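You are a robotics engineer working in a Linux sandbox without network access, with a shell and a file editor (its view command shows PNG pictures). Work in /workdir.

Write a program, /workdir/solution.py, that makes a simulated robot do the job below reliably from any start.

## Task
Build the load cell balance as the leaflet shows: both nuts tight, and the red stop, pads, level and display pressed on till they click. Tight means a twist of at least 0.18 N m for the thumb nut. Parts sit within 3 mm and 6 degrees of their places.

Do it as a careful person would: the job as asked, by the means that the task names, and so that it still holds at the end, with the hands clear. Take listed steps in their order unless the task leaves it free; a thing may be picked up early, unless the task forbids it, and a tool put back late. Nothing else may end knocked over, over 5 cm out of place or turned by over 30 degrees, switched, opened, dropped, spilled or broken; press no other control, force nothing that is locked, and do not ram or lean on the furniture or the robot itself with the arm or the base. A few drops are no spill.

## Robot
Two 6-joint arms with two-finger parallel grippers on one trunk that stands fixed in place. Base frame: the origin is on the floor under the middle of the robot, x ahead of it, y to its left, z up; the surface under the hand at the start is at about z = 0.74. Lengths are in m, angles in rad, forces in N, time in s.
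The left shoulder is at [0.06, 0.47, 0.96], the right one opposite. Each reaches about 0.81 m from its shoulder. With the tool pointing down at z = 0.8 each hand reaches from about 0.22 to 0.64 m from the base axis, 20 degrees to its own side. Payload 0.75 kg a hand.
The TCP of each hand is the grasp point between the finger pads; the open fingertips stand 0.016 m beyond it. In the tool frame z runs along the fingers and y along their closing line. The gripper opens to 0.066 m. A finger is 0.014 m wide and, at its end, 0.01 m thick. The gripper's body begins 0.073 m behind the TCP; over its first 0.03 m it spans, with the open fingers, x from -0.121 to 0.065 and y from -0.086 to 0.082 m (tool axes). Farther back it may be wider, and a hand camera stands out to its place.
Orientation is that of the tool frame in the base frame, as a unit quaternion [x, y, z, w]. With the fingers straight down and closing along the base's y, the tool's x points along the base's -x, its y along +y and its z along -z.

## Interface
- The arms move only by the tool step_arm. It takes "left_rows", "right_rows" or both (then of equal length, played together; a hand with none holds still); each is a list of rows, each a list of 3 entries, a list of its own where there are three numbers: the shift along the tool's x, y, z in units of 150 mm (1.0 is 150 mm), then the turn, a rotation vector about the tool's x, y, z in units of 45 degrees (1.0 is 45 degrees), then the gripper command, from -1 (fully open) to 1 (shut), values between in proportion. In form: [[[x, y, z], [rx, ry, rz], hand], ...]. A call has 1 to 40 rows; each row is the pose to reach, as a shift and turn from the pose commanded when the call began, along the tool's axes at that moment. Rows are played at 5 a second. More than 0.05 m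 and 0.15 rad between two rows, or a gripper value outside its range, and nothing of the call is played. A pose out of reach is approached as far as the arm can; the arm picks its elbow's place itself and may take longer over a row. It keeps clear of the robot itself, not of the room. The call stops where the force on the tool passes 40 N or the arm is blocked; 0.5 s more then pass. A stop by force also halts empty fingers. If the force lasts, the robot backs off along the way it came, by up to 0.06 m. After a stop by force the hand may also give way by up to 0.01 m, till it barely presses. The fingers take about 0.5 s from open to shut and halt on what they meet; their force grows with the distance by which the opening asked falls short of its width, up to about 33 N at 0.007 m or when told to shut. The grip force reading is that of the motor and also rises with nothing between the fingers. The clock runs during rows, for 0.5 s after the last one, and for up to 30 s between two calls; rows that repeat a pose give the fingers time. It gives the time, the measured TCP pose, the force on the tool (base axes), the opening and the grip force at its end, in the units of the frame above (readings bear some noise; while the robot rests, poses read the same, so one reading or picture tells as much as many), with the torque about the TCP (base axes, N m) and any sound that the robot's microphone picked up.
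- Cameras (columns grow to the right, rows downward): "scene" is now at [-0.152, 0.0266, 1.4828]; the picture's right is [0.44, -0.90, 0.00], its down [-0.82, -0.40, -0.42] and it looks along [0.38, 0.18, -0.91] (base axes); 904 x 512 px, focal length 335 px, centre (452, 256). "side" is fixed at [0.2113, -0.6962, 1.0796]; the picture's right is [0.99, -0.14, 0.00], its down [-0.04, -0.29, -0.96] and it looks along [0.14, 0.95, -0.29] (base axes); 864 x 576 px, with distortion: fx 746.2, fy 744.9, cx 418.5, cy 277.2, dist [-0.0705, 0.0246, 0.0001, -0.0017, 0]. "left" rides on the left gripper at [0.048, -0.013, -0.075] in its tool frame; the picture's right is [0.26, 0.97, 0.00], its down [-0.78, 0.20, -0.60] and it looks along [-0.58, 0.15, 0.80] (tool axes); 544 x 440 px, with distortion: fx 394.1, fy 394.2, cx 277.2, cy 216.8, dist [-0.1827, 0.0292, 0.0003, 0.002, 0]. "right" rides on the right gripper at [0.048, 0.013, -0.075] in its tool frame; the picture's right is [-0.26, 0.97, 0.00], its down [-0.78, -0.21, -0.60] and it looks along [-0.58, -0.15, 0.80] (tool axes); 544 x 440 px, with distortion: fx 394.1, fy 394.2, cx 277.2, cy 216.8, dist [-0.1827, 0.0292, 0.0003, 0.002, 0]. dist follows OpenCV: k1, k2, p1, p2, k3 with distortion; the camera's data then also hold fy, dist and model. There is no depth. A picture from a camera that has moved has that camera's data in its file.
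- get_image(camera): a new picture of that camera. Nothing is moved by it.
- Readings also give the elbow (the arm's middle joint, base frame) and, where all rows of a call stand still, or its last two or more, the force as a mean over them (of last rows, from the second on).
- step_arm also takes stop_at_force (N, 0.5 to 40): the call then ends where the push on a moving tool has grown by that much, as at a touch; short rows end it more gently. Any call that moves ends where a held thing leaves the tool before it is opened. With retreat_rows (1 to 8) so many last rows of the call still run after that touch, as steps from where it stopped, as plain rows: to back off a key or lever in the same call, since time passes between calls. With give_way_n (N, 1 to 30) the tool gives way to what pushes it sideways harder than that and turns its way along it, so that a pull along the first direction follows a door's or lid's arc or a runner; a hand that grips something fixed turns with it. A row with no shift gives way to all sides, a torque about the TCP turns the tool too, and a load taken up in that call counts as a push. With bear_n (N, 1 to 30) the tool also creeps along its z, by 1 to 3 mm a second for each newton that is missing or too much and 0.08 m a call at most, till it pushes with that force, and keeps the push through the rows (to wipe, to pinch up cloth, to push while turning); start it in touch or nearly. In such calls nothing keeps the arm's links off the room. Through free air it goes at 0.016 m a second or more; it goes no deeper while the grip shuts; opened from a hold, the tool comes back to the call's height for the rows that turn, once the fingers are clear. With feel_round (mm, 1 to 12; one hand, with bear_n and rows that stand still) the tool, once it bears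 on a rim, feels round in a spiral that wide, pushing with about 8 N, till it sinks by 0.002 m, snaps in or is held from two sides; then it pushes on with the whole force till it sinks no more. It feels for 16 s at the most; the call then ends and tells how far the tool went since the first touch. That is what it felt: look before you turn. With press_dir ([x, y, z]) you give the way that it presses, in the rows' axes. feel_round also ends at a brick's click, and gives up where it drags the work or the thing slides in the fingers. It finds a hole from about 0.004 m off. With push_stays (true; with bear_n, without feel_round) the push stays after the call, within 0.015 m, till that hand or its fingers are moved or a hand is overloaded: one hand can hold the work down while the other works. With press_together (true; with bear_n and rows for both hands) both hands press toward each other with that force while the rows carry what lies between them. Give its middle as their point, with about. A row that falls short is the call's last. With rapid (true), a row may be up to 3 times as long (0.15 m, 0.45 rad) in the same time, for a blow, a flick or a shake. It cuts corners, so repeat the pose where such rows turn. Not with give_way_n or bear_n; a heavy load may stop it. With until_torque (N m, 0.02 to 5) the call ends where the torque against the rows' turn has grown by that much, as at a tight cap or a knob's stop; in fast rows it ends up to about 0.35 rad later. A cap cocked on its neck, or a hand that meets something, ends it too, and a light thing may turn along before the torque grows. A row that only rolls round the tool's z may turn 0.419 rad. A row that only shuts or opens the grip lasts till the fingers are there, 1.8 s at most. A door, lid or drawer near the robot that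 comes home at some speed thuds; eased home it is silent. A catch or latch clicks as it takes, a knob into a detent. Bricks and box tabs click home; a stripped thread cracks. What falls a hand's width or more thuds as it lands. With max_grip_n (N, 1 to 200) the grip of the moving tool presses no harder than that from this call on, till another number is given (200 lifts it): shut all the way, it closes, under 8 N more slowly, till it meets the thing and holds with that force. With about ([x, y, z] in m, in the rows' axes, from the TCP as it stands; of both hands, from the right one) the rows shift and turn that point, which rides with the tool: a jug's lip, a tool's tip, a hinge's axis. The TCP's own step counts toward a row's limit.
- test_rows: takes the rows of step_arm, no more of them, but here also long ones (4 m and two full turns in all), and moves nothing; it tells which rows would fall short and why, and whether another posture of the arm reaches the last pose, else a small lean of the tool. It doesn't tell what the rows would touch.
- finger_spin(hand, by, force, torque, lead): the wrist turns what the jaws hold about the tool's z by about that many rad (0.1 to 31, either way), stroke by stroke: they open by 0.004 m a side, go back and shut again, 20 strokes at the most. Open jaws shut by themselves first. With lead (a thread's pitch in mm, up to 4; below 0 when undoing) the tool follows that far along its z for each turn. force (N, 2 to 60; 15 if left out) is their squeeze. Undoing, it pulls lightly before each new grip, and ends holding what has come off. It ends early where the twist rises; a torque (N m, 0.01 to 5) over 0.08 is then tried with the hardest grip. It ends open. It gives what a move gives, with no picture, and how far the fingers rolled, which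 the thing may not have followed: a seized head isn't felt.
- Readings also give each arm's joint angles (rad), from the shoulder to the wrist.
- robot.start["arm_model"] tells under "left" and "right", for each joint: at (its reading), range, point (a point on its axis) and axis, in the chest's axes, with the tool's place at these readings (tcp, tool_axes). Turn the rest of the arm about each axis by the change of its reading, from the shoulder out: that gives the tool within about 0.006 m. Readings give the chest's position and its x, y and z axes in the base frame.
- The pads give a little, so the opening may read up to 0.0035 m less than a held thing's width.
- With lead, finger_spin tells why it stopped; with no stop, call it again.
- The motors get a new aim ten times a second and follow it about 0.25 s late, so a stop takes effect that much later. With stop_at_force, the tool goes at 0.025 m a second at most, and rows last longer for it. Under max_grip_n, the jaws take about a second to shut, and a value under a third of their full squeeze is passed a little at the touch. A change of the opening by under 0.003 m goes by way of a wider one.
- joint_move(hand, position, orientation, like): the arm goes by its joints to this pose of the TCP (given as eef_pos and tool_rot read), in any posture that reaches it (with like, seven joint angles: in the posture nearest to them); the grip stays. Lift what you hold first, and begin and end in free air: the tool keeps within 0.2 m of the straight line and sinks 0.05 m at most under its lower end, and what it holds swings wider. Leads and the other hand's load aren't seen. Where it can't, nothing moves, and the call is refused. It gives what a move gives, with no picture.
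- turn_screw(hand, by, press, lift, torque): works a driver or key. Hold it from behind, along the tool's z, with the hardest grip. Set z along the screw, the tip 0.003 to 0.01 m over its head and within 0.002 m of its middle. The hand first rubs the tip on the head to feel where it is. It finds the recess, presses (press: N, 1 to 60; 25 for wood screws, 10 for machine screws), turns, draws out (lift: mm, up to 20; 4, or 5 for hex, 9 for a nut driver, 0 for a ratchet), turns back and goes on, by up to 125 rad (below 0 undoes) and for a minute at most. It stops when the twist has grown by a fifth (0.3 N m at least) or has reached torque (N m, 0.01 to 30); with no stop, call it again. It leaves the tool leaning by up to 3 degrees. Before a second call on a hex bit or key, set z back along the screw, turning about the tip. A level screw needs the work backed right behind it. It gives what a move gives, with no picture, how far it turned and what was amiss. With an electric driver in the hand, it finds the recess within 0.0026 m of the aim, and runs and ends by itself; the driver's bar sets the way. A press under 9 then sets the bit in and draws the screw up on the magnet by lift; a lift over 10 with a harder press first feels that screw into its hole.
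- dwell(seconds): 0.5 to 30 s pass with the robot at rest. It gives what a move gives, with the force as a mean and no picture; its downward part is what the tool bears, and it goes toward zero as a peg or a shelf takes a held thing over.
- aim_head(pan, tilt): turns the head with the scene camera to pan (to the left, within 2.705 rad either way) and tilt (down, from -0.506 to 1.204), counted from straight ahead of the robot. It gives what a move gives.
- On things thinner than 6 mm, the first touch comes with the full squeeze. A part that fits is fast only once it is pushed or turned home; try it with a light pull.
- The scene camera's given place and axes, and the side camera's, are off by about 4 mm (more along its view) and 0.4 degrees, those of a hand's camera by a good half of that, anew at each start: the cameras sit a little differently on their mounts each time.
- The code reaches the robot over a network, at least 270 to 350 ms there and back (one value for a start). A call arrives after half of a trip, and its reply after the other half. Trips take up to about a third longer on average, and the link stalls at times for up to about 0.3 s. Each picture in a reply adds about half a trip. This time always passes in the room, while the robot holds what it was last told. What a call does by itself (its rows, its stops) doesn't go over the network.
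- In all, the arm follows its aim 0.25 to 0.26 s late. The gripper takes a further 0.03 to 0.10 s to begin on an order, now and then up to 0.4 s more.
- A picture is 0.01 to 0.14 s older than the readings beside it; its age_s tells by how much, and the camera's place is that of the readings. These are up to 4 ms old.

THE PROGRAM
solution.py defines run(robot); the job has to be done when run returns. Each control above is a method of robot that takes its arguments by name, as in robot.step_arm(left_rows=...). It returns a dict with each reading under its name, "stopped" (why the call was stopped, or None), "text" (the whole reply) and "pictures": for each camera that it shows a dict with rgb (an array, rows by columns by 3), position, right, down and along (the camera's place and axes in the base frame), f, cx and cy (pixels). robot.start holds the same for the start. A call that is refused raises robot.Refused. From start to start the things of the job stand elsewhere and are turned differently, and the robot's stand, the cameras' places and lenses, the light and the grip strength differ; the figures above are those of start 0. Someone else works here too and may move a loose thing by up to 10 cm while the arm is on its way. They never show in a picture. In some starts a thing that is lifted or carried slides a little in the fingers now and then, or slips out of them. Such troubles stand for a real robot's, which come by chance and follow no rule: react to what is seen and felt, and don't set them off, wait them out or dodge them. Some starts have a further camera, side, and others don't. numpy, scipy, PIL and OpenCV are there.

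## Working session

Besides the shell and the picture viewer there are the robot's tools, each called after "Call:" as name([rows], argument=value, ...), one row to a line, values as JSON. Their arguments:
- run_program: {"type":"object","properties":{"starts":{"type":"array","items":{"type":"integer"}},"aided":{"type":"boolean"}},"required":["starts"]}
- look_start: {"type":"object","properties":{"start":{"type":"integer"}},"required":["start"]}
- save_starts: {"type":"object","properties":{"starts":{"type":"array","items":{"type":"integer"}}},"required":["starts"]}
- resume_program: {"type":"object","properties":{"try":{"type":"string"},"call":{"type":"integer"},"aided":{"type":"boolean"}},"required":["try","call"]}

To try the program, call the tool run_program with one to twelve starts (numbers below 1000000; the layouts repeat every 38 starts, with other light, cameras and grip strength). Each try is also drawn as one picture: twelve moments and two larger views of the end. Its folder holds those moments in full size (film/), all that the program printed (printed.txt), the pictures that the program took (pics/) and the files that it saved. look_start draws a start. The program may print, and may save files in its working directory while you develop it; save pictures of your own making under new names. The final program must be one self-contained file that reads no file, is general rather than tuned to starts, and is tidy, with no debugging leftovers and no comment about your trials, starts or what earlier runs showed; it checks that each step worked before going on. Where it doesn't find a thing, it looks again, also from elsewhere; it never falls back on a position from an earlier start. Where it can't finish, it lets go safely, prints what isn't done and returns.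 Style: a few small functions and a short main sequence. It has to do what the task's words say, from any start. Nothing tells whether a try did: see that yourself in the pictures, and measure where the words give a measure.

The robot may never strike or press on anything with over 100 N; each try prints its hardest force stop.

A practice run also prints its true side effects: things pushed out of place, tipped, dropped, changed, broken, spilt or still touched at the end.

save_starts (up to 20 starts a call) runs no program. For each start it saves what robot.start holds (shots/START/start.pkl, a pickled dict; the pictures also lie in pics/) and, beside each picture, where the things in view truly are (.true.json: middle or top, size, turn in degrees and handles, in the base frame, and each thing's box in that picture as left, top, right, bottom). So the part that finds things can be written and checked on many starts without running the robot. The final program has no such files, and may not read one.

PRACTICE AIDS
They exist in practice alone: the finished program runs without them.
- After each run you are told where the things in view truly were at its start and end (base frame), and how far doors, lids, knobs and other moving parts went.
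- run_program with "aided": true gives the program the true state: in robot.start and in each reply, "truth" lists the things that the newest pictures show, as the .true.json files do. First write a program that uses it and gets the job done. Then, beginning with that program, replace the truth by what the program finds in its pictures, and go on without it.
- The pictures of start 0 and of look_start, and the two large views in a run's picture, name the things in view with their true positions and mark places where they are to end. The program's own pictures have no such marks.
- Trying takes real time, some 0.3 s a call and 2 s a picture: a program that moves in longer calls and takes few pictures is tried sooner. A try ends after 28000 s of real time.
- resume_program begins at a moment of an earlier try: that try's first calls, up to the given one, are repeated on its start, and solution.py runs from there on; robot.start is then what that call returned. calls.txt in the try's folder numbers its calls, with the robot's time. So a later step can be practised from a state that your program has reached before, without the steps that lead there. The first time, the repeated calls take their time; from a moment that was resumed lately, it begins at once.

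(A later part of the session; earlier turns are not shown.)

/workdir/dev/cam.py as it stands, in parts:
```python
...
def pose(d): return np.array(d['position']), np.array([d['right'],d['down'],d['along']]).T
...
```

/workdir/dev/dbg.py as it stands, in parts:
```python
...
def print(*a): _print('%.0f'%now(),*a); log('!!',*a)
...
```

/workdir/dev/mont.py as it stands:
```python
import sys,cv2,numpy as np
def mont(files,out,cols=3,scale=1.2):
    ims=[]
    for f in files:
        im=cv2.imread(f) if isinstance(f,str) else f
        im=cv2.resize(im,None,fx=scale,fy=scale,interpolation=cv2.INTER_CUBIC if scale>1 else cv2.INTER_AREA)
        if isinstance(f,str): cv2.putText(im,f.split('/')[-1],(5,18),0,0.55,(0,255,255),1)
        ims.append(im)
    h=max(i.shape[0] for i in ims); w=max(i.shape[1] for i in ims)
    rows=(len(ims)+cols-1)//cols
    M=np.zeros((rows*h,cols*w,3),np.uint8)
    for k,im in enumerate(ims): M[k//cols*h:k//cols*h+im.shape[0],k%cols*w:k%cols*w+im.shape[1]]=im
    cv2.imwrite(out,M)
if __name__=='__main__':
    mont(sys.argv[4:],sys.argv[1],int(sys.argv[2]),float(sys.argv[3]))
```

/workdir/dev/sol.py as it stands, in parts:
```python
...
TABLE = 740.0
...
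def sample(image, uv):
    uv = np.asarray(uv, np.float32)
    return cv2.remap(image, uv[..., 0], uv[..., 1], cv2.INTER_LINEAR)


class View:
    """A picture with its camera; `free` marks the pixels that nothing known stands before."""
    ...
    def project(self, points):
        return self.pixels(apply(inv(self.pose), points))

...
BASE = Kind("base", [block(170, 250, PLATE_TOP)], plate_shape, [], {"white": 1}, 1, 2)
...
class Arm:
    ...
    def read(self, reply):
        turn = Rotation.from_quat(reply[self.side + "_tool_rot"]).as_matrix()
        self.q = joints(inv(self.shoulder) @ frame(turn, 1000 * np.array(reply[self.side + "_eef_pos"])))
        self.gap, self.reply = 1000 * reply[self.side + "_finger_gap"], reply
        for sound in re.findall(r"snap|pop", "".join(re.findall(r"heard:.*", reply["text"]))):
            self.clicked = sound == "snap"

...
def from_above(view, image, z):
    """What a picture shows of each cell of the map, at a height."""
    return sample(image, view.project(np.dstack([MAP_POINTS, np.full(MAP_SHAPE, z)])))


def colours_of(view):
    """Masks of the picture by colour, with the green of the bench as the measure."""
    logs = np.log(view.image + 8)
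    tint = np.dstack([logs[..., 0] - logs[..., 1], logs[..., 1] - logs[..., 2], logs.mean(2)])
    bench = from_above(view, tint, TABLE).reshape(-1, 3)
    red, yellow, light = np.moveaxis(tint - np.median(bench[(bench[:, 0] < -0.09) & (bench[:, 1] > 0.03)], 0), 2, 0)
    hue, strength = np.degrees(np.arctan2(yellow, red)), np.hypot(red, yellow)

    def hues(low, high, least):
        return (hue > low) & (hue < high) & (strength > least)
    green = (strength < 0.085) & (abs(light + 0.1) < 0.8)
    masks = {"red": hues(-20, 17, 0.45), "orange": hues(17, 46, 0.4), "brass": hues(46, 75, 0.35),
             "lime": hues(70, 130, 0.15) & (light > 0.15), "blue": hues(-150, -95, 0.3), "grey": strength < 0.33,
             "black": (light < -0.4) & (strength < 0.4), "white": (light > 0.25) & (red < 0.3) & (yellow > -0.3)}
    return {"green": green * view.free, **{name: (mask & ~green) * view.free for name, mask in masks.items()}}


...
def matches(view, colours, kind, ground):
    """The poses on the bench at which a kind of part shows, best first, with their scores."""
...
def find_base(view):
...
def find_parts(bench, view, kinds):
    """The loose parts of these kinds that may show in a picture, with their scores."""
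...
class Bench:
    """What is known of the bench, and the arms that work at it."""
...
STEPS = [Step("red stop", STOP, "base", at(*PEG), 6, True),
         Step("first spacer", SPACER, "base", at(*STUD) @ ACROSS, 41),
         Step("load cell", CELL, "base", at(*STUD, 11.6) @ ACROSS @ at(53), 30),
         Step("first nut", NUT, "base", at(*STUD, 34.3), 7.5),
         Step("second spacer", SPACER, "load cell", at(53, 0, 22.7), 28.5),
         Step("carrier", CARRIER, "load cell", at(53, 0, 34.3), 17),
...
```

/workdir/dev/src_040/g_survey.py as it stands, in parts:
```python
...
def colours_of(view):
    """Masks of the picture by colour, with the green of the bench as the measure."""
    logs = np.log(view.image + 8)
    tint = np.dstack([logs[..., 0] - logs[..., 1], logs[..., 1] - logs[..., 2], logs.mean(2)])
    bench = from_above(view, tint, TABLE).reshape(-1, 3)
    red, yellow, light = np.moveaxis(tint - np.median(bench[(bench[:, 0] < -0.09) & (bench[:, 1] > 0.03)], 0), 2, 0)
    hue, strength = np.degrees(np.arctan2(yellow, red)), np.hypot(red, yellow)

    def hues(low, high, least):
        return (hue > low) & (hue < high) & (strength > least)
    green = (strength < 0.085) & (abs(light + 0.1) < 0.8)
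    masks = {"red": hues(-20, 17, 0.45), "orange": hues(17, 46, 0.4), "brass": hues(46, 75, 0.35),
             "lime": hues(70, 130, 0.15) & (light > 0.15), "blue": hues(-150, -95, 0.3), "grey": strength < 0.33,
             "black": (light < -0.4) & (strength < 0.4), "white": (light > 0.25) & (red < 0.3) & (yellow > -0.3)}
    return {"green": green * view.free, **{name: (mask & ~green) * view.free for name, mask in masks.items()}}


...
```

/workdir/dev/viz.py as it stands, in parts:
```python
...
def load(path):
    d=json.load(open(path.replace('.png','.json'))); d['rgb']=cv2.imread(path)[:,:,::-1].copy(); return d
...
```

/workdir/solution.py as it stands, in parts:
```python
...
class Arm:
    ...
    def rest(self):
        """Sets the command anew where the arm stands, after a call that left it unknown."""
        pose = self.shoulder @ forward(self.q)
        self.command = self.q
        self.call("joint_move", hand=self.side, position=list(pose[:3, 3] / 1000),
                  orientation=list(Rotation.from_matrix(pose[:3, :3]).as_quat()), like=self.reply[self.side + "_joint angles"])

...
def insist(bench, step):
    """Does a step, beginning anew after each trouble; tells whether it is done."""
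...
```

Call:
run_program(starts=[226,227,229,230,232,233,235,237,246,253,256,260])

```text
start 226: the program ran to its end; ended at 1859 s after 873 calls; force stops 0; side effects: none; picture: runs/040_start226/film.png
truly, at the start (base frame, m): blue spacer middle [0.467, 0.334, 0.746], turned -10.0 degrees; bar load cell middle [0.55, 0.247, 0.765], turned -85.0 degrees; blue spacer middle [0.595, 0.457, 0.746], turned -123.0 degrees; pan carrier middle [0.37, -0.222, 0.748], turned 36.0 degrees; round pan middle [0.559, -0.164, 0.753], turned -22.0 degrees; overload stop middle [0.36, 0.372, 0.746], turned 84.0 degrees; thumb nut middle [0.617, 0.323, 0.747], turned -130.0 degrees; thumb nut middle [0.371, 0.278, 0.747], turned 37.0 degrees; bubble level middle [0.445, 0.259, 0.748], turned -126.0 degrees; display module middle [0.571, 0.107, 0.751], turned -59.0 degrees; pan pad middle [0.648, 0.101, 0.749], turned -70.0 degrees; pan pad middle [0.294, 0.126, 0.749], turned -50.0 degrees; pan pad middle [0.615, 0.17, 0.749], turned 43.0 degrees; pan pad middle [0.364, -0.088, 0.749], turned -118.0 degrees; balance base middle [0.415, 0.08, 0.768], turned -90.0 degrees; red weight tin middle [0.445, 0.535, 0.748], turned -102.0 degrees
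truly, at the end (base frame, m): blue spacer middle [0.437, 0.163, 0.76], turned -90.0 degrees; bar load cell middle [0.436, 0.111, 0.791], turned -91.0 degrees; blue spacer middle [0.436, 0.058, 0.794], turned 89.0 degrees; pan carrier middle [0.436, 0.058, 0.808], turned -91.0 degrees; round pan middle [0.435, 0.058, 0.835], turned 42.0 degrees; overload stop middle [0.437, 0.057, 0.76], turned 55.0 degrees; thumb nut middle [0.436, 0.058, 0.816], turned 126.0 degrees; thumb nut middle [0.437, 0.163, 0.795], turned -17.0 degrees; bubble level middle [0.36, -0.015, 0.762], turned -157.0 degrees; display module middle [0.361, 0.15, 0.765], turned -90.0 degrees; pan pad middle [0.39, 0.058, 0.818], turned -11.0 degrees; pan pad middle [0.435, 0.012, 0.818], turned -65.0 degrees; pan pad middle [0.436, 0.104, 0.818], turned -78.0 degrees; pan pad middle [0.482, 0.057, 0.818], turned -103.0 degrees; check weight body middle [0.435, -0.51, 0.788], turned -90.0 degrees; blue weight case middle [0.35, 0.53, 0.748], turned -84.0 degrees
display: the display does not go on
The balance is built.

start 227: the program ran to its end; ended at 1755 s after 824 calls; force stops 0; side effects: none; picture: runs/040_start227/film.png
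truly, at the start (base frame, m): blue spacer middle [0.368, 0.271, 0.746], turned 74.0 degrees; bar load cell middle [0.283, 0.159, 0.765], turned -90.0 degrees; blue spacer middle [0.434, 0.12, 0.746], turned 168.0 degrees; pan carrier middle [0.318, -0.383, 0.748], turned -164.0 degrees; round pan middle [0.49, -0.356, 0.753], turned -171.0 degrees; overload stop middle [0.475, 0.187, 0.746], turned 18.0 degrees; thumb nut middle [0.511, 0.036, 0.747], turned -90.0 degrees; thumb nut middle [0.411, 0.176, 0.747], turned -32.0 degrees; bubble level middle [0.339, 0.099, 0.748], turned 8.0 degrees; display module middle [0.532, -0.136, 0.751], turned 119.0 degrees; pan pad middle [0.629, 0.187, 0.749], turned 160.0 degrees; pan pad middle [0.382, 0.136, 0.749], turned 89.0 degrees; pan pad middle [0.484, -0.042, 0.749], turned -113.0 degrees; pan pad middle [0.474, 0.012, 0.749], turned 15.0 degrees; blue tipped slug middle [0.44, -0.51, 0.76], turned 0.0 degrees; red seal middle [0.485, -0.51, 0.756], turned 0.0 degrees
truly, at the end (base frame, m): blue spacer middle [0.387, -0.093, 0.794], turned 90.0 degrees; bar load cell middle [0.387, -0.041, 0.791], turned -90.0 degrees; blue spacer middle [0.387, 0.012, 0.76], turned 91.0 degrees; pan carrier middle [0.387, -0.094, 0.808], turned -90.0 degrees; round pan middle [0.386, -0.096, 0.835], turned -140.0 degrees; overload stop middle [0.387, -0.093, 0.76], turned -27.0 degrees; thumb nut middle [0.387, -0.094, 0.816], turned -151.0 degrees; thumb nut middle [0.387, 0.013, 0.795], turned -59.0 degrees; bubble level middle [0.31, -0.165, 0.762], turned -21.0 degrees; display module middle [0.311, 0.0, 0.765], turned -90.0 degrees; pan pad middle [0.433, -0.094, 0.818], turned -150.0 degrees; pan pad middle [0.387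, -0.048, 0.818], turned 73.0 degrees; pan pad middle [0.341, -0.094, 0.818], turned -114.0 degrees; pan pad middle [0.386, -0.14, 0.818], turned 45.0 degrees; yellow tipped slug middle [0.35, -0.51, 0.76], turned 0.0 degrees; green tipped slug middle [0.305, -0.51, 0.76], turned 0.0 degrees
truly, parts that move: brown mailer right inner wall turns from 90 (shut) to 0 (open) degrees: 0 at the start, 0 to 0 on the way, 0 at the end; brown mailer right wall top turns from 90 (shut) to 0 (open) degrees: 0 at the start, 0 to 0 on the way, 0 at the end
The balance is built.

start 229: the program ran to its end; ended at 1897 s after 892 calls; force stops 0; side effects: none; picture: runs/040_start229/film.png
truly, at the start (base frame, m): blue spacer middle [0.504, 0.374, 0.746], turned -100.0 degrees; bar load cell middle [0.331, 0.36, 0.765], turned 104.0 degrees; blue spacer middle [0.309, 0.223, 0.746], turned -128.0 degrees; pan carrier middle [0.34, -0.178, 0.748], turned 178.0 degrees; round pan middle [0.552, -0.241, 0.753], turned 161.0 degrees; overload stop middle [0.557, 0.239, 0.746], turned -142.0 degrees; thumb nut middle [0.466, 0.268, 0.747], turned -66.0 degrees; thumb nut middle [0.404, 0.36, 0.747], turned -106.0 degrees; bubble level middle [0.573, 0.156, 0.748], turned 43.0 degrees; display module middle [0.56, 0.044, 0.751], turned 33.0 degrees; pan pad middle [0.529, 0.144, 0.749], turned 57.0 degrees; pan pad middle [0.557, -0.116, 0.749], turned -34.0 degrees; pan pad middle [0.44, 0.221, 0.749], turned 174.0 degrees; pan pad middle [0.625, 0.182, 0.749], turned 94.0 degrees; balance base middle [0.415, 0.03, 0.768], turned -90.0 degrees; blue weight case middle [0.35, 0.48, 0.748], turned -84.0 degrees
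truly, at the end (base frame, m): blue spacer middle [0.437, 0.113, 0.76], turned 90.0 degrees; bar load cell middle [0.437, 0.06, 0.791], turned -90.0 degrees; blue spacer middle [0.437, 0.007, 0.794], turned -91.0 degrees; pan carrier middle [0.437, 0.007, 0.808], turned -90.0 degrees; round pan middle [0.438, 0.007, 0.835], turned -149.0 degrees; overload stop middle [0.437, 0.007, 0.76], turned -143.0 degrees; thumb nut middle [0.437, 0.007, 0.816], turned -134.0 degrees; thumb nut middle [0.437, 0.113, 0.795], turned -172.0 degrees; bubble level middle [0.36, -0.065, 0.762], turned 43.0 degrees; display module middle [0.361, 0.1, 0.765], turned -90.0 degrees; pan pad middle [0.391, 0.007, 0.818], turned 43.0 degrees; pan pad middle [0.437, -0.039, 0.818], turned -2.0 degrees; pan pad middle [0.438, 0.053, 0.818], turned 144.0 degrees; pan pad middle [0.483, 0.007, 0.818], turned 79.0 degrees; check weight body middle [0.435, -0.56, 0.788], turned -90.0 degrees; green tipped slug middle [0.355, -0.41, 0.76], turned 0.0 degrees
display: the arm was stopped in row 7 (left hand): the held thing left the tool
The balance is built.

start 230: the program ran to its end; ended at 1740 s after 824 calls; force stops 0; side effects: none; picture: runs/040_start230/film.png
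truly, at the start (base frame, m): blue spacer middle [0.499, 0.259, 0.746], turned 107.0 degrees; bar load cell middle [0.34, 0.315, 0.765], turned -90.0 degrees; blue spacer middle [0.53, 0.384, 0.746], turned -81.0 degrees; pan carrier middle [0.357, -0.166, 0.748], turned -65.0 degrees; round pan middle [0.554, -0.202, 0.753], turned -105.0 degrees; overload stop middle [0.299, 0.248, 0.746], turned 171.0 degrees; thumb nut middle [0.579, 0.361, 0.747], turned -164.0 degrees; thumb nut middle [0.434, 0.468, 0.747], turned -112.0 degrees; bubble level middle [0.67, 0.371, 0.748], turned 120.0 degrees; display module middle [0.612, 0.122, 0.751], turned 109.0 degrees; pan pad middle [0.293, 0.399, 0.749], turned 147.0 degrees; pan pad middle [0.577, 0.006, 0.749], turned 68.0 degrees; pan pad middle [0.47, 0.342, 0.749], turned -39.0 degrees; pan pad middle [0.536, -0.059, 0.749], turned -30.0 degrees; balance base middle [0.415, 0.08, 0.768], turned -90.0 degrees; blue weight case middle [0.35, 0.53, 0.748], turned -84.0 degrees
truly, at the end (base frame, m): blue spacer middle [0.438, 0.162, 0.76], turned 90.0 degrees; bar load cell middle [0.437, 0.11, 0.791], turned -90.0 degrees; blue spacer middle [0.437, 0.057, 0.794], turned -90.0 degrees; pan carrier middle [0.437, 0.057, 0.808], turned -90.0 degrees; round pan middle [0.437, 0.057, 0.835], turned -49.0 degrees; overload stop middle [0.437, 0.057, 0.76], turned 124.0 degrees; thumb nut middle [0.438, 0.163, 0.795], turned 122.0 degrees; thumb nut middle [0.436, 0.057, 0.816], turned -144.0 degrees; bubble level middle [0.36, -0.015, 0.762], turned 105.0 degrees; display module middle [0.362, 0.15, 0.765], turned -90.0 degrees; pan pad middle [0.437, 0.103, 0.818], turned 103.0 degrees; pan pad middle [0.483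, 0.057, 0.818], turned 40.0 degrees; pan pad middle [0.391, 0.058, 0.818], turned -54.0 degrees; pan pad middle [0.437, 0.011, 0.818], turned -16.0 degrees; check weight body middle [0.435, -0.51, 0.788], turned -90.0 degrees; blue weight case middle [0.35, 0.53, 0.748], turned -84.0 degrees
The balance is built.

start 232: the program ran to its end; ended at 1791 s after 833 calls; force stops 0; side effects: none; picture: runs/040_start232/film.png
truly, at the start (base frame, m): blue spacer middle [0.386, 0.191, 0.746], turned 106.0 degrees; bar load cell middle [0.334, 0.307, 0.765], turned 61.0 degrees; blue spacer middle [0.313, 0.146, 0.746], turned -33.0 degrees; pan carrier middle [0.362, -0.27, 0.748], turned -153.0 degrees; round pan middle [0.532, -0.289, 0.753], turned -88.0 degrees; overload stop middle [0.518, 0.196, 0.746], turned -89.0 degrees; thumb nut middle [0.61, 0.258, 0.747], turned -166.0 degrees; thumb nut middle [0.469, 0.299, 0.747], turned 121.0 degrees; bubble level middle [0.517, 0.239, 0.748], turned 33.0 degrees; display module middle [0.564, -0.06, 0.751], turned 60.0 degrees; pan pad middle [0.532, 0.033, 0.749], turned -169.0 degrees; pan pad middle [0.603, -0.128, 0.749], turned -87.0 degrees; pan pad middle [0.558, -0.127, 0.749], turned 141.0 degrees; pan pad middle [0.546, 0.111, 0.749], turned -48.0 degrees; balance base middle [0.415, -0.02, 0.768], turned -90.0 degrees; green tipped slug middle [0.355, -0.46, 0.76], turned 0.0 degrees
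truly, at the end (base frame, m): blue spacer middle [0.437, -0.042, 0.794], turned 90.0 degrees; bar load cell middle [0.437, 0.01, 0.791], turned -90.0 degrees; blue spacer middle [0.438, 0.063, 0.76], turned -90.0 degrees; pan carrier middle [0.438, -0.043, 0.808], turned -90.0 degrees; round pan middle [0.436, -0.043, 0.835], turned -56.0 degrees; overload stop middle [0.437, -0.042, 0.76], turned -73.0 degrees; thumb nut middle [0.437, -0.043, 0.816], turned 149.0 degrees; thumb nut middle [0.437, 0.064, 0.795], turned 52.0 degrees; bubble level middle [0.36, -0.114, 0.762], turned 3.0 degrees; display module middle [0.361, 0.051, 0.765], turned -90.0 degrees; pan pad middle [0.484, -0.043, 0.818], turned -140.0 degrees; pan pad middle [0.438, -0.089, 0.818], turned -58.0 degrees; pan pad middle [0.392, -0.043, 0.818], turned 80.0 degrees; pan pad middle [0.438, 0.003, 0.818], turned -78.0 degrees; green tipped slug middle [0.355, -0.46, 0.76], turned 0.0 degrees; yellow tipped slug middle [0.4, -0.46, 0.76], turned 0.0 degrees
The balance is built.

start 233: the program ran to its end; ended at 2346 s after 1072 calls; force stops 0; side effects: none; picture: runs/040_start233/film.png
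truly, at the start (base frame, m): blue spacer middle [0.619, 0.302, 0.746], turned 37.0 degrees; bar load cell middle [0.32, 0.325, 0.765], turned -123.0 degrees; blue spacer middle [0.496, 0.229, 0.746], turned -35.0 degrees; pan carrier middle [0.366, -0.19, 0.748], turned 172.0 degrees; round pan middle [0.537, -0.249, 0.753], turned 160.0 degrees; overload stop middle [0.533, 0.308, 0.746], turned -27.0 degrees; thumb nut middle [0.624, 0.114, 0.747], turned 50.0 degrees; thumb nut middle [0.405, 0.29, 0.747], turned -8.0 degrees; bubble level middle [0.555, 0.021, 0.748], turned -14.0 degrees; display module middle [0.556, -0.056, 0.751], turned 15.0 degrees; pan pad middle [0.447, 0.43, 0.749], turned 39.0 degrees; pan pad middle [0.628, -0.035, 0.749], turned -25.0 degrees; pan pad middle [0.471, -0.129, 0.749], turned -27.0 degrees; pan pad middle [0.573, 0.129, 0.749], turned 49.0 degrees; balance base middle [0.415, 0.03, 0.768], turned -90.0 degrees; green tipped slug middle [0.355, -0.41, 0.76], turned 0.0 degrees
truly, at the end (base frame, m): blue spacer middle [0.435, 0.01, 0.794], turned -89.0 degrees; bar load cell middle [0.435, 0.063, 0.791], turned -90.0 degrees; blue spacer middle [0.434, 0.115, 0.76], turned -89.0 degrees; pan carrier middle [0.435, 0.01, 0.808], turned -89.0 degrees; round pan middle [0.433, 0.011, 0.835], turned -154.0 degrees; overload stop middle [0.436, 0.009, 0.76], turned -56.0 degrees; thumb nut middle [0.435, 0.01, 0.816], turned 33.0 degrees; thumb nut middle [0.435, 0.115, 0.795], turned -70.0 degrees; bubble level middle [0.359, -0.063, 0.762], turned 89.0 degrees; display module middle [0.359, 0.102, 0.765], turned -90.0 degrees; pan pad middle [0.434, 0.056, 0.818], turned -111.0 degrees; pan pad middle [0.389,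 0.009, 0.818], turned -68.0 degrees; pan pad middle [0.435, -0.036, 0.818], turned -26.0 degrees; pan pad middle [0.481, 0.01, 0.818], turned 35.0 degrees; green tipped slug middle [0.355, -0.41, 0.76], turned 0.0 degrees; check weight body middle [0.435, -0.56, 0.788], turned -90.0 degrees
carrier: something is in the way beside the display
level: the level does not go on
The balance is built.

start 235: the program ran to its end; ended at 39 s after 22 calls; force stops 0; side effects: none; picture: runs/040_start235/film.png
truly, at the start (base frame, m): blue spacer middle [0.384, 0.392, 0.746], turned 115.0 degrees; bar load cell middle [0.417, 0.254, 0.765], turned 173.0 degrees; blue spacer middle [0.477, 0.338, 0.746], turned 110.0 degrees; pan carrier middle [0.388, -0.135, 0.748], turned 19.0 degrees; round pan middle [0.54, -0.155, 0.753], turned 0.0 degrees; overload stop middle [0.545, 0.166, 0.746], turned 75.0 degrees; thumb nut middle [0.532, 0.299, 0.747], turned 38.0 degrees; thumb nut middle [0.546, 0.08, 0.747], turned 143.0 degrees; bubble level middle [0.589, 0.178, 0.748], turned 6.0 degrees; display module middle [0.566, -0.008, 0.751], turned 128.0 degrees; pan pad middle [0.422, 0.47, 0.749], turned 151.0 degrees; pan pad middle [0.299, 0.191, 0.749], turned -18.0 degrees; pan pad middle [0.488, 0.433, 0.749], turned 5.0 degrees; pan pad middle [0.299, -0.032, 0.749], turned -137.0 degrees; balance base middle [0.415, 0.08, 0.768], turned -90.0 degrees; blue weight case middle [0.35, 0.53, 0.748], turned -84.0 degrees
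truly, at the end (base frame, m): blue spacer middle [0.384, 0.392, 0.746], turned 115.0 degrees; bar load cell middle [0.417, 0.254, 0.765], turned 173.0 degrees; blue spacer middle [0.477, 0.338, 0.746], turned 110.0 degrees; pan carrier middle [0.388, -0.135, 0.748], turned 19.0 degrees; round pan middle [0.54, -0.155, 0.753], turned 0.0 degrees; overload stop middle [0.545, 0.166, 0.746], turned 75.0 degrees; thumb nut middle [0.532, 0.299, 0.747], turned 38.0 degrees; thumb nut middle [0.546, 0.08, 0.747], turned 143.0 degrees; bubble level middle [0.589, 0.178, 0.748], turned 6.0 degrees; display module middle [0.566, -0.008, 0.751], turned 128.0 degrees; pan pad middle [0.422, 0.47, 0.749], turned 151.0 degrees; pan pad middle [0.299, 0.191, 0.749], turned -18.0 degrees; pan pad middle [0.488, 0.433, 0.749], turned 5.0 degrees; pan pad middle [0.299, -0.032, 0.749], turned -137.0 degrees; check weight body middle [0.435, -0.51, 0.788], turned -90.0 degrees; blue weight case middle [0.35, 0.53, 0.748], turned -84.0 degrees
red stop: the base is not to be seen
red stop: the base is not to be seen
red stop: the base is not to be seen
red stop: the base is not to be seen
red stop: the base is not to be seen
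red stop: the base is not to be seen
red stop: the base is not to be seen
red stop: the base is not to be seen
red stop: the base is not to be seen
Not done: red stop, first spacer, load cell, first nut, second spacer, carrier, second nut, pad 1, pad 2, pad 3, pad 4, level, display, pan

start 237: the program ran to its end; ended at 1610 s after 772 calls; force stops 0; side effects: none; picture: runs/040_start237/film.png
truly, at the start (base frame, m): blue spacer middle [0.338, 0.247, 0.746], turned 134.0 degrees; bar load cell middle [0.359, 0.395, 0.765], turned 93.0 degrees; blue spacer middle [0.536, 0.378, 0.746], turned 140.0 degrees; pan carrier middle [0.347, -0.196, 0.748], turned 173.0 degrees; round pan middle [0.517, -0.164, 0.753], turned -134.0 degrees; overload stop middle [0.553, 0.08, 0.746], turned 81.0 degrees; thumb nut middle [0.433, 0.326, 0.747], turned 180.0 degrees; thumb nut middle [0.497, 0.273, 0.747], turned 4.0 degrees; bubble level middle [0.613, 0.433, 0.748], turned -118.0 degrees; display module middle [0.561, -0.01, 0.751], turned -92.0 degrees; pan pad middle [0.515, 0.436, 0.749], turned 159.0 degrees; pan pad middle [0.458, 0.365, 0.749], turned 79.0 degrees; pan pad middle [0.59, 0.297, 0.749], turned 106.0 degrees; pan pad middle [0.392, 0.261, 0.749], turned 143.0 degrees; balance base middle [0.415, 0.08, 0.768], turned -90.0 degrees; blue weight case middle [0.35, 0.53, 0.748], turned -84.0 degrees
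truly, at the end (base frame, m): blue spacer middle [0.437, 0.163, 0.76], turned 90.0 degrees; bar load cell middle [0.436, 0.111, 0.791], turned -90.0 degrees; blue spacer middle [0.437, 0.058, 0.794], turned 90.0 degrees; pan carrier middle [0.437, 0.058, 0.808], turned -90.0 degrees; round pan middle [0.435, 0.059, 0.835], turned -73.0 degrees; overload stop middle [0.437, 0.058, 0.76], turned 80.0 degrees; thumb nut middle [0.436, 0.058, 0.816], turned 79.0 degrees; thumb nut middle [0.437, 0.164, 0.795], turned -47.0 degrees; bubble level middle [0.36, -0.015, 0.762], turned -177.0 degrees; display module middle [0.361, 0.15, 0.765], turned -90.0 degrees; pan pad middle [0.437, 0.104, 0.818], turned 100.0 degrees; pan pad middle [0.436, 0.012, 0.818], turned 50.0 degrees; pan pad middle [0.391, 0.058, 0.818], turned 50.0 degrees; pan pad middle [0.483, 0.057, 0.818], turned 126.0 degrees; check weight body middle [0.435, -0.51, 0.788], turned -90.0 degrees; blue weight case middle [0.35, 0.53, 0.748], turned -84.0 degrees
The balance is built.

start 246: the program ran to its end; ended at 1575 s after 760 calls; force stops 0; side effects: none; picture: runs/040_start246/film.png
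truly, at the start (base frame, m): blue spacer middle [0.617, 0.413, 0.746], turned -1.0 degrees; bar load cell middle [0.312, 0.371, 0.765], turned -99.0 degrees; blue spacer middle [0.386, 0.295, 0.746], turned -16.0 degrees; pan carrier middle [0.35, -0.081, 0.748], turned 12.0 degrees; round pan middle [0.524, -0.145, 0.753], turned -5.0 degrees; overload stop middle [0.438, 0.314, 0.746], turned -92.0 degrees; thumb nut middle [0.299, 0.213, 0.747], turned -178.0 degrees; thumb nut middle [0.535, 0.336, 0.747], turned 161.0 degrees; bubble level middle [0.58, 0.25, 0.748], turned 35.0 degrees; display module middle [0.617, 0.159, 0.751], turned 14.0 degrees; pan pad middle [0.583, 0.343, 0.749], turned -153.0 degrees; pan pad middle [0.594, 0.038, 0.749], turned -4.0 degrees; pan pad middle [0.524, 0.047, 0.749], turned 91.0 degrees; pan pad middle [0.506, 0.293, 0.749], turned 95.0 degrees; balance base middle [0.415, 0.13, 0.768], turned -90.0 degrees; green tipped slug middle [0.355, -0.31, 0.76], turned 0.0 degrees
truly, at the end (base frame, m): blue spacer middle [0.437, 0.106, 0.794], turned -90.0 degrees; bar load cell middle [0.437, 0.159, 0.791], turned -90.0 degrees; blue spacer middle [0.436, 0.213, 0.76], turned -90.0 degrees; pan carrier middle [0.437, 0.106, 0.808], turned 90.0 degrees; round pan middle [0.436, 0.106, 0.835], turned 41.0 degrees; overload stop middle [0.436, 0.107, 0.76], turned -122.0 degrees; thumb nut middle [0.437, 0.106, 0.816], turned 107.0 degrees; thumb nut middle [0.436, 0.213, 0.795], turned 91.0 degrees; bubble level middle [0.359, 0.035, 0.762], turned 94.0 degrees; display module middle [0.36, 0.2, 0.765], turned -90.0 degrees; pan pad middle [0.437, 0.06, 0.818], turned 131.0 degrees; pan pad middle [0.483, 0.106, 0.818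], turned -4.0 degrees; pan pad middle [0.437, 0.152, 0.818], turned 76.0 degrees; pan pad middle [0.391, 0.106, 0.818], turned 86.0 degrees; check weight body middle [0.435, -0.46, 0.788], turned -90.0 degrees; blue weight case middle [0.35, 0.58, 0.748], turned -84.0 degrees
pad 2: the pad is not where it seemed to be
The balance is built.

start 253: the program ran to its end; ended at 1870 s after 840 calls; force stops 0; side effects: none; picture: runs/040_start253/film.png
truly, at the start (base frame, m): blue spacer middle [0.537, 0.247, 0.746], turned -52.0 degrees; bar load cell middle [0.537, 0.432, 0.765], turned -175.0 degrees; blue spacer middle [0.551, 0.126, 0.746], turned -170.0 degrees; pan carrier middle [0.366, -0.184, 0.748], turned 167.0 degrees; round pan middle [0.535, -0.172, 0.753], turned 10.0 degrees; overload stop middle [0.33, 0.338, 0.746], turned -38.0 degrees; thumb nut middle [0.288, 0.029, 0.747], turned -101.0 degrees; thumb nut middle [0.536, 0.311, 0.747], turned 77.0 degrees; bubble level middle [0.607, 0.224, 0.748], turned 23.0 degrees; display module middle [0.559, 0.027, 0.751], turned -175.0 degrees; pan pad middle [0.313, 0.271, 0.749], turned -142.0 degrees; pan pad middle [0.58, 0.168, 0.749], turned 25.0 degrees; pan pad middle [0.579, -0.05, 0.749], turned -3.0 degrees; pan pad middle [0.619, 0.092, 0.749], turned 91.0 degrees; balance base middle [0.415, 0.08, 0.768], turned -90.0 degrees; blue weight case middle [0.35, 0.53, 0.748], turned -84.0 degrees
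truly, at the end (base frame, m): blue spacer middle [0.437, 0.163, 0.76], turned -90.0 degrees; bar load cell middle [0.438, 0.11, 0.791], turned -90.0 degrees; blue spacer middle [0.437, 0.057, 0.794], turned 90.0 degrees; pan carrier middle [0.438, 0.057, 0.808], turned -90.0 degrees; round pan middle [0.438, 0.056, 0.835], turned -2.0 degrees; overload stop middle [0.437, 0.057, 0.76], turned -53.0 degrees; thumb nut middle [0.437, 0.057, 0.816], turned -147.0 degrees; thumb nut middle [0.437, 0.163, 0.795], turned 17.0 degrees; bubble level middle [0.36, -0.015, 0.762], turned 23.0 degrees; display module middle [0.361, 0.15, 0.765], turned -90.0 degrees; pan pad middle [0.438, 0.011, 0.818], turned -143.0 degrees; pan pad middle [0.484, 0.057, 0.818], turned 10.0 degrees; pan pad middle [0.438, 0.103, 0.818], turned -50.0 degrees; pan pad middle [0.392, 0.057, 0.818], turned 65.0 degrees; check weight body middle [0.435, -0.51, 0.788], turned -90.0 degrees; blue weight case middle [0.35, 0.53, 0.748], turned -84.0 degrees
load cell: the load cell is not to be seen in the fingers
The balance is built.

start 256: the program ran to its end; ended at 1646 s after 788 calls; force stops 1, the hardest at 40 N; side effects: none; picture: runs/040_start256/film.png
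truly, at the start (base frame, m): blue spacer middle [0.564, 0.444, 0.746], turned 19.0 degrees; bar load cell middle [0.358, 0.402, 0.765], turned -102.0 degrees; blue spacer middle [0.312, 0.247, 0.746], turned -96.0 degrees; pan carrier middle [0.351, -0.166, 0.748], turned 82.0 degrees; round pan middle [0.517, -0.146, 0.753], turned -23.0 degrees; overload stop middle [0.462, 0.43, 0.746], turned 143.0 degrees; thumb nut middle [0.54, 0.255, 0.747], turned 167.0 degrees; thumb nut middle [0.584, -0.002, 0.747], turned 146.0 degrees; bubble level middle [0.582, 0.191, 0.748], turned -25.0 degrees; display module middle [0.607, 0.071, 0.751], turned 39.0 degrees; pan pad middle [0.483, 0.296, 0.749], turned 86.0 degrees; pan pad middle [0.459, 0.35, 0.749], turned -173.0 degrees; pan pad middle [0.298, -0.036, 0.749], turned -123.0 degrees; pan pad middle [0.581, 0.248, 0.749], turned -32.0 degrees; balance base middle [0.415, 0.08, 0.768], turned -90.0 degrees; blue weight case middle [0.35, 0.53, 0.748], turned -84.0 degrees
truly, at the end (base frame, m): blue spacer middle [0.435, 0.058, 0.794], turned 90.0 degrees; bar load cell middle [0.435, 0.111, 0.791], turned -90.0 degrees; blue spacer middle [0.435, 0.164, 0.76], turned -90.0 degrees; pan carrier middle [0.435, 0.058, 0.808], turned 90.0 degrees; round pan middle [0.433, 0.059, 0.835], turned 42.0 degrees; overload stop middle [0.436, 0.057, 0.76], turned 99.0 degrees; thumb nut middle [0.435, 0.163, 0.795], turned 112.0 degrees; thumb nut middle [0.435, 0.058, 0.816], turned 42.0 degrees; bubble level middle [0.359, -0.015, 0.762], turned -40.0 degrees; display module middle [0.36, 0.15, 0.765], turned -90.0 degrees; pan pad middle [0.389, 0.058, 0.818], turned 71.0 degrees; pan pad middle [0.435, 0.104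, 0.818], turned 143.0 degrees; pan pad middle [0.434, 0.012, 0.818], turned 179.0 degrees; pan pad middle [0.481, 0.058, 0.818], turned -48.0 degrees; check weight body middle [0.435, -0.51, 0.788], turned -90.0 degrees; blue weight case middle [0.35, 0.53, 0.748], turned -84.0 degrees
pad 4: the display cannot be set as it is held
pad 4: the arm was stopped in row 5 (left hand): the force on the tool passed its limit at 40 N (the readings are from after the stop)
The balance is built.

start 260: the program ran to its end; ended at 2077 s after 984 calls; force stops 0; side effects: none; picture: runs/040_start260/film.png
truly, at the start (base frame, m): blue spacer middle [0.33, 0.188, 0.746], turned 10.0 degrees; bar load cell middle [0.402, 0.295, 0.765], turned -165.0 degrees; blue spacer middle [0.571, 0.005, 0.746], turned -144.0 degrees; pan carrier middle [0.354, -0.191, 0.748], turned -72.0 degrees; round pan middle [0.528, -0.242, 0.753], turned -12.0 degrees; overload stop middle [0.525, 0.121, 0.746], turned -83.0 degrees; thumb nut middle [0.287, 0.279, 0.747], turned -3.0 degrees; thumb nut middle [0.633, 0.162, 0.747], turned 79.0 degrees; bubble level middle [0.506, 0.404, 0.748], turned 91.0 degrees; display module middle [0.545, -0.085, 0.751], turned -90.0 degrees; pan pad middle [0.287, 0.041, 0.749], turned 165.0 degrees; pan pad middle [0.488, 0.201, 0.749], turned -172.0 degrees; pan pad middle [0.617, 0.216, 0.749], turned 97.0 degrees; pan pad middle [0.626, 0.018, 0.749], turned -176.0 degrees; red weight tin middle [0.445, 0.485, 0.748], turned -102.0 degrees; blue weight case middle [0.35, 0.48, 0.748], turned -84.0 degrees
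truly, at the end (base frame, m): blue spacer middle [0.434, 0.115, 0.76], turned 91.0 degrees; bar load cell middle [0.435, 0.063, 0.791], turned -89.0 degrees; blue spacer middle [0.436, 0.009, 0.794], turned -89.0 degrees; pan carrier middle [0.436, 0.009, 0.808], turned -90.0 degrees; round pan middle [0.435, 0.009, 0.835], turned 36.0 degrees; overload stop middle [0.435, 0.01, 0.76], turned -140.0 degrees; thumb nut middle [0.434, 0.116, 0.795], turned -42.0 degrees; thumb nut middle [0.435, 0.01, 0.816], turned 25.0 degrees; bubble level middle [0.359, -0.063, 0.762], turned -45.0 degrees; display module middle [0.358, 0.102, 0.765], turned -89.0 degrees; pan pad middle [0.39, 0.009, 0.818], turned -179.0 degrees; pan pad middle [0.435, 0.055, 0.818], turned 157.0 degrees; pan pad middle [0.436, -0.037, 0.818], turned 97.0 degrees; pan pad middle [0.482, 0.009, 0.818], turned -98.0 degrees; green tipped slug middle [0.355, -0.41, 0.76], turned 0.0 degrees; check weight body middle [0.435, -0.56, 0.788], turned -90.0 degrees
red stop: the red stop is not where it seemed to be
display: the display does not go on
The balance is built.
```

```bash
cd /workdir; md5sum solution.py dev/final_040.py; ls runs/040_start235/pics | grep png | tr '\n' ' '; (cat src/[a-z]_*.py; echo 'def say(*a): pass'; echo 'def note(*a): pass') > dev/sol.py; cat > dev/b235.py <<'E'
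from viz import *
import glob
P=sorted(glob.glob('/workdir/runs/040_start235/pics/*scene.png'))
for p in P[:4]:
    v=View(load(p)); c=colours_of(v)
    logs=np.log(v.image+8); tint=np.dstack([logs[...,0]-logs[...,1],logs[...,1]-logs[...,2],logs.mean(2)])
    b=from_above(v,tint,TABLE).reshape(-1,3); sel=(b[:,0]<-0.09)&(b[:,1]>0.03)
    pts=np.array([[[415,80,754],[390,20,754],[560,-60,740],[450,-260,740],[600,280,740]]],float)
    print(p[-13:],sel.mean(),np.median(b[sel],0),sample(tint,v.project(pts))[0].tolist().__repr__()[:0],sample(tint,v.project(pts))[0].round(2).tolist(),[(round(float(s),2),q[:2,3]) for s,q in matches(v,c,BASE,c['green'])[:2]])
v=View(load(P[1])); c=colours_of(v)
cv2.imwrite('/tmp/n.png',np.vstack([cv2.imread(P[1]),(255*np.dstack([c['white'],c['green'],c['grey']*0.4])).astype(np.uint8)]))
E
dev/py dev/b235.py
```

```text
70e2aee425ab705611e6fe8089643d0d  solution.py
70e2aee425ab705611e6fe8089643d0d  dev/final_040.py
000_left.png 000_right.png 000_scene.png 000_side.png 007_scene.png 009_scene.png 011_scene.png 013_scene.png 015_scene.png 017_scene.png 019_scene.png 021_scene.png 023_scene.png 000_scene.png 0.00366869918699187 [-0.349  0.15   4.227]  [[0.10999999940395355, 0.1599999964237213, 5.210000038146973], [0.10999999940395355, 0.15000000596046448, 5.21999979019165], [-0.029999999329447746, 0.25999999046325684, 4.289999961853027], [-0.03999999910593033, 0.2800000011920929, 4.440000057220459], [-0.029999999329447746, 0.25999999046325684, 4.46999979019165]] []
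007_scene.png 0.00350609756097561 [-0.373  0.145  4.242]  [[0.10999999940395355, 0.1599999964237213, 5.21999979019165], [0.10999999940395355, 0.1599999964237213, 5.230000019073486], [-0.03999999910593033, 0.2800000011920929, 4.420000076293945], [-0.03999999910593033, 0.2800000011920929, 4.590000152587891], [-0.029999999329447746, 0.27000001072883606, 4.480000019073486]] []
009_scene.png 0.0035467479674796748 [-0.366  0.146  4.241]  [[0.10999999940395355, 0.1599999964237213, 5.21999979019165], [0.10999999940395355, 0.1599999964237213, 5.230000019073486], [-0.05000000074505806, 0.2800000011920929, 4.420000076293945], [-0.03999999910593033, 0.2800000011920929, 4.590000152587891], [-0.03999999910593033, 0.27000001072883606, 4.480000019073486]] []
011_scene.png 0.0036077235772357724 [-0.358  0.142  4.226]  [[0.10999999940395355, 0.1599999964237213, 5.210000038146973], [0.10999999940395355, 0.1599999964237213, 5.21999979019165], [-0.03999999910593033, 0.2800000011920929, 4.429999828338623], [-0.029999999329447746, 0.27000001072883606, 4.590000152587891], [-0.019999999552965164, 0.25999999046325684, 4.46999979019165]] []
```

View /tmp/n.png

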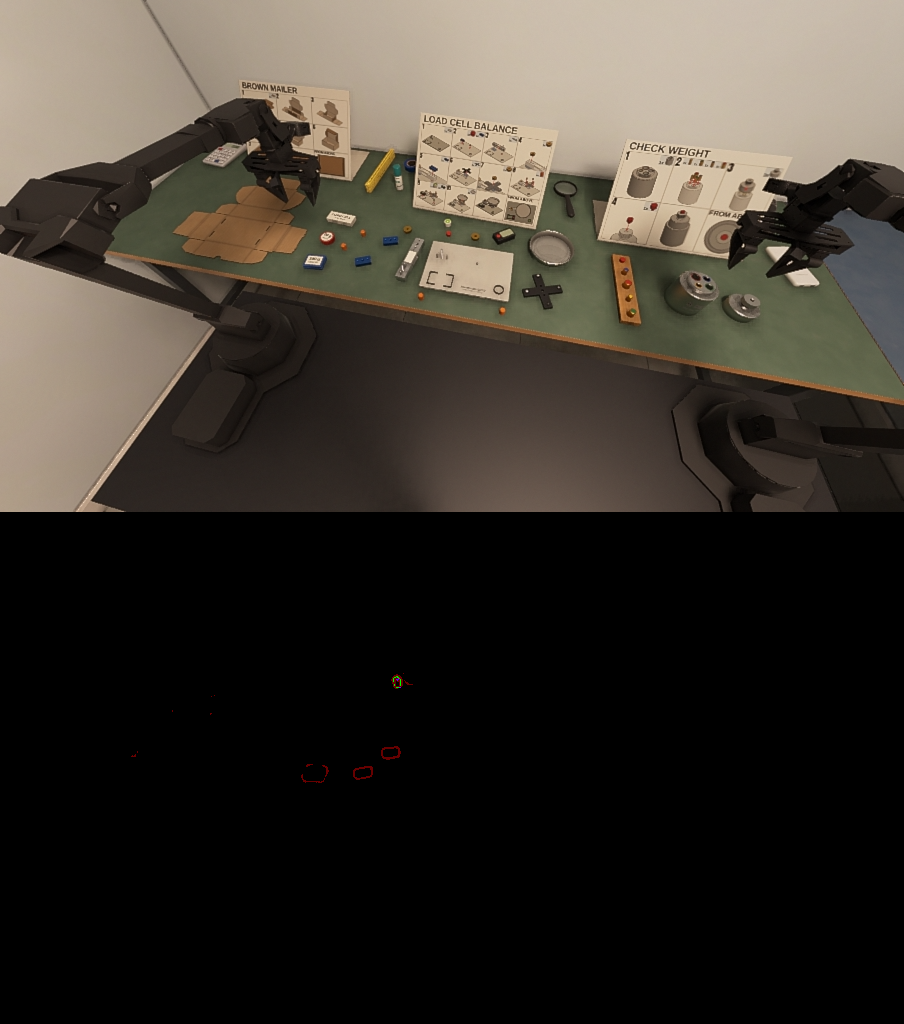

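```bash
cd /workdir; cat > /tmp/e.py <<'E'
p='/workdir/src/g_survey.py'; s=open(p).read()
a='''    red, yellow, light = np.moveaxis(tint - np.median(bench[(bench[:, 0] < -0.09) & (bench[:, 1] > 0.03)], 0), 2, 0)
'''
b='''    mat, cast = (bench[:, 0] < -0.09) & (bench[:, 1] > 0.03), bench[:, 1] - bench[:, 0] > 0.18   # green in any light
    red, yellow, light = np.moveaxis(tint - np.median(bench[mat if 2 * mat.sum() > cast.sum() else cast], 0), 2, 0)
'''
assert s.count(a)==1; open(p,'w').write(s.replace(a,b))
E
python3 /tmp/e.py; (cat src/[a-z]_*.py; echo 'def say(*a): pass'; echo 'def note(*a): pass') > dev/sol.py
cat > dev/c1.py <<'E'
from viz import *
import glob,types
v=View(load('/workdir/runs/040_start235/pics/007_scene.png')); plate=find_base(v); print('plate',plate[:2,3])
R=types.SimpleNamespace(start=pickle.load(open('shots/7/start.pkl','rb'))); b=Bench(R); b.plate=plate
F=sorted(find_parts(b,View(load('/workdir/runs/040_start235/pics/007_scene.png')),Counter(s.kind for s in STEPS)),key=lambda f:(f[1].kind.name,-f[0]))
for s,t in F:
    if s>0.2: print(t.kind.name,round(float(s),2),t.pose[:2,3])
E
cat > dev/c2.py <<'E'
from viz import *
import glob
P=sorted(glob.glob('/workdir/runs/03[89]*/pics/00[0-9]_scene.png')+glob.glob('/workdir/runs/040*/pics/00[0-9]_scene.png')+glob.glob('/workdir/shots/*/pics/*scene.png')+glob.glob('/workdir/runs/039_start218/pics/9[13][048]_*t.png'))
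out=[]
for p in P:
    v=View(load(p)); logs=np.log(v.image+8); b=from_above(v,np.dstack([logs[...,0]-logs[...,1],logs[...,1]-logs[...,2],logs.mean(2)]),TABLE).reshape(-1,3)
    m,c=(b[:,0]<-0.09)&(b[:,1]>0.03),b[:,1]-b[:,0]>0.18
    out.append((m.sum()/c.sum(),p[9:],np.median(b[m],0),np.median(b[c],0)))
out.sort(key=lambda o:o[0]); print(len(out))
for o in out[:8]: print(*o)
print('largest difference where the first test holds',np.max([abs(o[2]-o[3]) for o in out if o[0]>0.5],0))
E
(timeout 60 dev/py dev/c1.py > /tmp/c1.txt 2>&1 & timeout 60 dev/py dev/c2.py > /tmp/c2.txt 2>&1; wait); cat /tmp/c1.txt /tmp/c2.txt
for d in runs/040_* runs/037_*; do echo $d $(stat -c %y $d/solution.py | cut -c12-19) $(stat -c %y $d/pics/000_scene.png | cut -c12-19) $(stat -c %y $d/film.png | cut -c12-19); done
```

```text
plate [412.174  79.837]
carrier 0.85 [ 384. -134.]
carrier 0.34 [ 756. -215.]
display 0.9 [561.  -8.]
level 0.64 [591. 178.]
load cell 1.0 [423. 256.]
load cell 0.58 [534. 541.]
load cell 0.48 [735. 391.]
load cell 0.47 [ 453. -560.]
load cell 0.37 [ 570. -122.]
load cell 0.37 [510. 247.]
load cell 0.36 [ 516. -191.]
load cell 0.34 [402. 541.]
pad 0.92 [297. 190.]
pad 0.9 [297. -32.]
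pad 0.69 [423. 472.]
pad 0.67 [492. 436.]
pad 0.33 [477. 424.]
pad 0.3 [ 330. -341.]
pad 0.25 [ 330. -377.]
pad 0.21 [ 549. -341.]
pan 0.97 [ 543. -161.]
pan 0.71 [ 462. -560.]
pan 0.39 [507. 535.]
pan 0.34 [ 378. -143.]
pan 0.29 [417. 238.]
pan 0.26 [396. 520.]
pan 0.24 [ 654. -329.]
red stop 0.64 [543. 166.]
spacer 0.76 [384. 394.]
spacer 0.65 [477. 337.]
spacer 0.2 [348. 508.]
thumb nut 0.85 [546.  79.]
thumb nut 0.8 [534. 301.]
thumb nut 0.34 [693. 487.]
117
0.007074891313263883 runs/040_start235/pics/007_scene.png [-0.373  0.145  4.242] [-0.035  0.276  4.417]
0.007151639344262295 runs/040_start235/pics/009_scene.png [-0.366  0.146  4.241] [-0.035  0.276  4.417]
0.008025075582429307 runs/040_start235/pics/000_scene.png [-0.349  0.15   4.227] [-0.034  0.275  4.406]
0.554097013472892 runs/038_start201/pics/000_scene.png [-0.098  0.221  4.37 ] [-0.092  0.22   4.342]
0.5666090297790586 runs/038_start201/pics/008_scene.png [-0.098  0.222  4.407] [-0.092  0.222  4.394]
0.5725397291291039 runs/038_start211/pics/000_scene.png [-0.1    0.299  4.419] [-0.093  0.3    4.407]
0.6148320609309293 runs/038_start211/pics/008_scene.png [-0.101  0.301  4.466] [-0.095  0.302  4.461]
0.7255553295821752 shots/7/pics/000_scene.png [-0.103  0.199  4.44 ] [-0.099  0.2    4.418]
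largest difference where the first test holds [0.007 0.003 0.028]
runs/040_start226 06:28:18 00:00:00 00:00:00
runs/040_start227 06:27:52 00:00:00 00:00:00
runs/040_start229 06:27:22 00:00:00 00:00:00
runs/040_start230 06:27:22 00:00:00 00:00:00
runs/040_start232 06:27:49 00:00:00 00:00:00
runs/040_start233 06:27:21 00:00:00 00:00:00
runs/040_start235 06:28:17 00:00:00 00:00:00
runs/040_start237 06:27:21 00:00:00 00:00:00
runs/040_start246 06:27:50 00:00:00 00:00:00
runs/040_start253 06:28:19 00:00:00 00:00:00
runs/040_start256 06:28:18 00:00:00 00:00:00
runs/040_start260 06:27:49 00:00:00 00:00:00
runs/037_start147 01:42:40 00:00:00 00:00:00
runs/037_start152 01:42:40 00:00:00 00:00:00
runs/037_start160 01:42:42 00:00:00 00:00:00
```

```bash
cd /workdir; python3 - <<'E'
p='/workdir/src/g_survey.py'; s=open(p).read()
a=s[s.index('    mat, cast = '):s.index('    hue, strength = ')]
b='''    plain, tinged = (bench[:, 0] < -0.09) & (bench[:, 1] > 0.03), bench[:, 1] - bench[:, 0] > 0.18
    mat = bench[plain if 2 * plain.sum() > tinged.sum() else tinged]   # a colour cast can hide that it is green
    red, yellow, light = np.moveaxis(tint - np.median(mat, 0), 2, 0)
'''
open(p,'w').write(s.replace(a,b))
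E
dev/build.sh final; cp solution.py dev/final_041.py; diff dev/final_040.py dev/final_041.py
cat >> solution.py <<'E'


def run(robot):
    bench = Bench(robot)
    for arm in bench.arms:
        arm.rest()
    for step in STEPS[:2]:
        done = insist(bench, step)
        time = max(arm.reply["time"] for arm in bench.arms)
        print(step.name, done, time)
        if not done or time > 260:
            break
    raise RuntimeError("short check, cut off on purpose")
E
grep -n "joint_move" runs/040_start256/calls.txt | awk '{printf "%s@%s ",$1,$2}' | tail -c 700; echo
python3 - <<'E'
import cv2,glob,numpy as np
P=sorted(glob.glob('/workdir/runs/040_start256/pics/*.png'),key=lambda p:int(p.split('/')[-1].split('_')[0]))
S=[k for k,p in enumerate(P) if 'scene' in p]; print([P[k].split('/')[-1] for k in S])
k=S[2] if len(S)>2 else len(P)-1
ims=[]
for p in P[k-4:k+2]:
    im=cv2.imread(p); im=cv2.resize(im[60:380,280:676] if 'scene' in p else im,(544,440)); cv2.putText(im,p.split('/')[-1],(4,16),0,0.5,(0,255,255),1,cv2.LINE_AA); ims.append(im)
cv2.imwrite('/tmp/n.png',np.vstack([np.hstack(ims[:3]),np.hstack(ims[3:])]))
E
```

```text
1579 solution.py
956c956,958
<     red, yellow, light = np.moveaxis(tint - np.median(bench[(bench[:, 0] < -0.09) & (bench[:, 1] > 0.03)], 0), 2, 0)
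---
>     plain, tinged = (bench[:, 0] < -0.09) & (bench[:, 1] > 0.03), bench[:, 1] - bench[:, 0] > 0.18
>     mat = bench[plain if 2 * plain.sum() > tinged.sum() else tinged]   # a colour cast can hide that it is green
>     red, yellow, light = np.moveaxis(tint - np.median(mat, 0), 2, 0)
1:1@1.0 2:2@2.0 7:7@22.5 19:19@54.8 31:31@88.3 201:201@445.0 339:339@710.0 379:379@797.9 470:470@989.1 660:660@1373.9 670:670@1400.7 749:749@1562.2 
['000_scene.png', '008_scene.png', '728_scene.png']
```

View /tmp/n.png

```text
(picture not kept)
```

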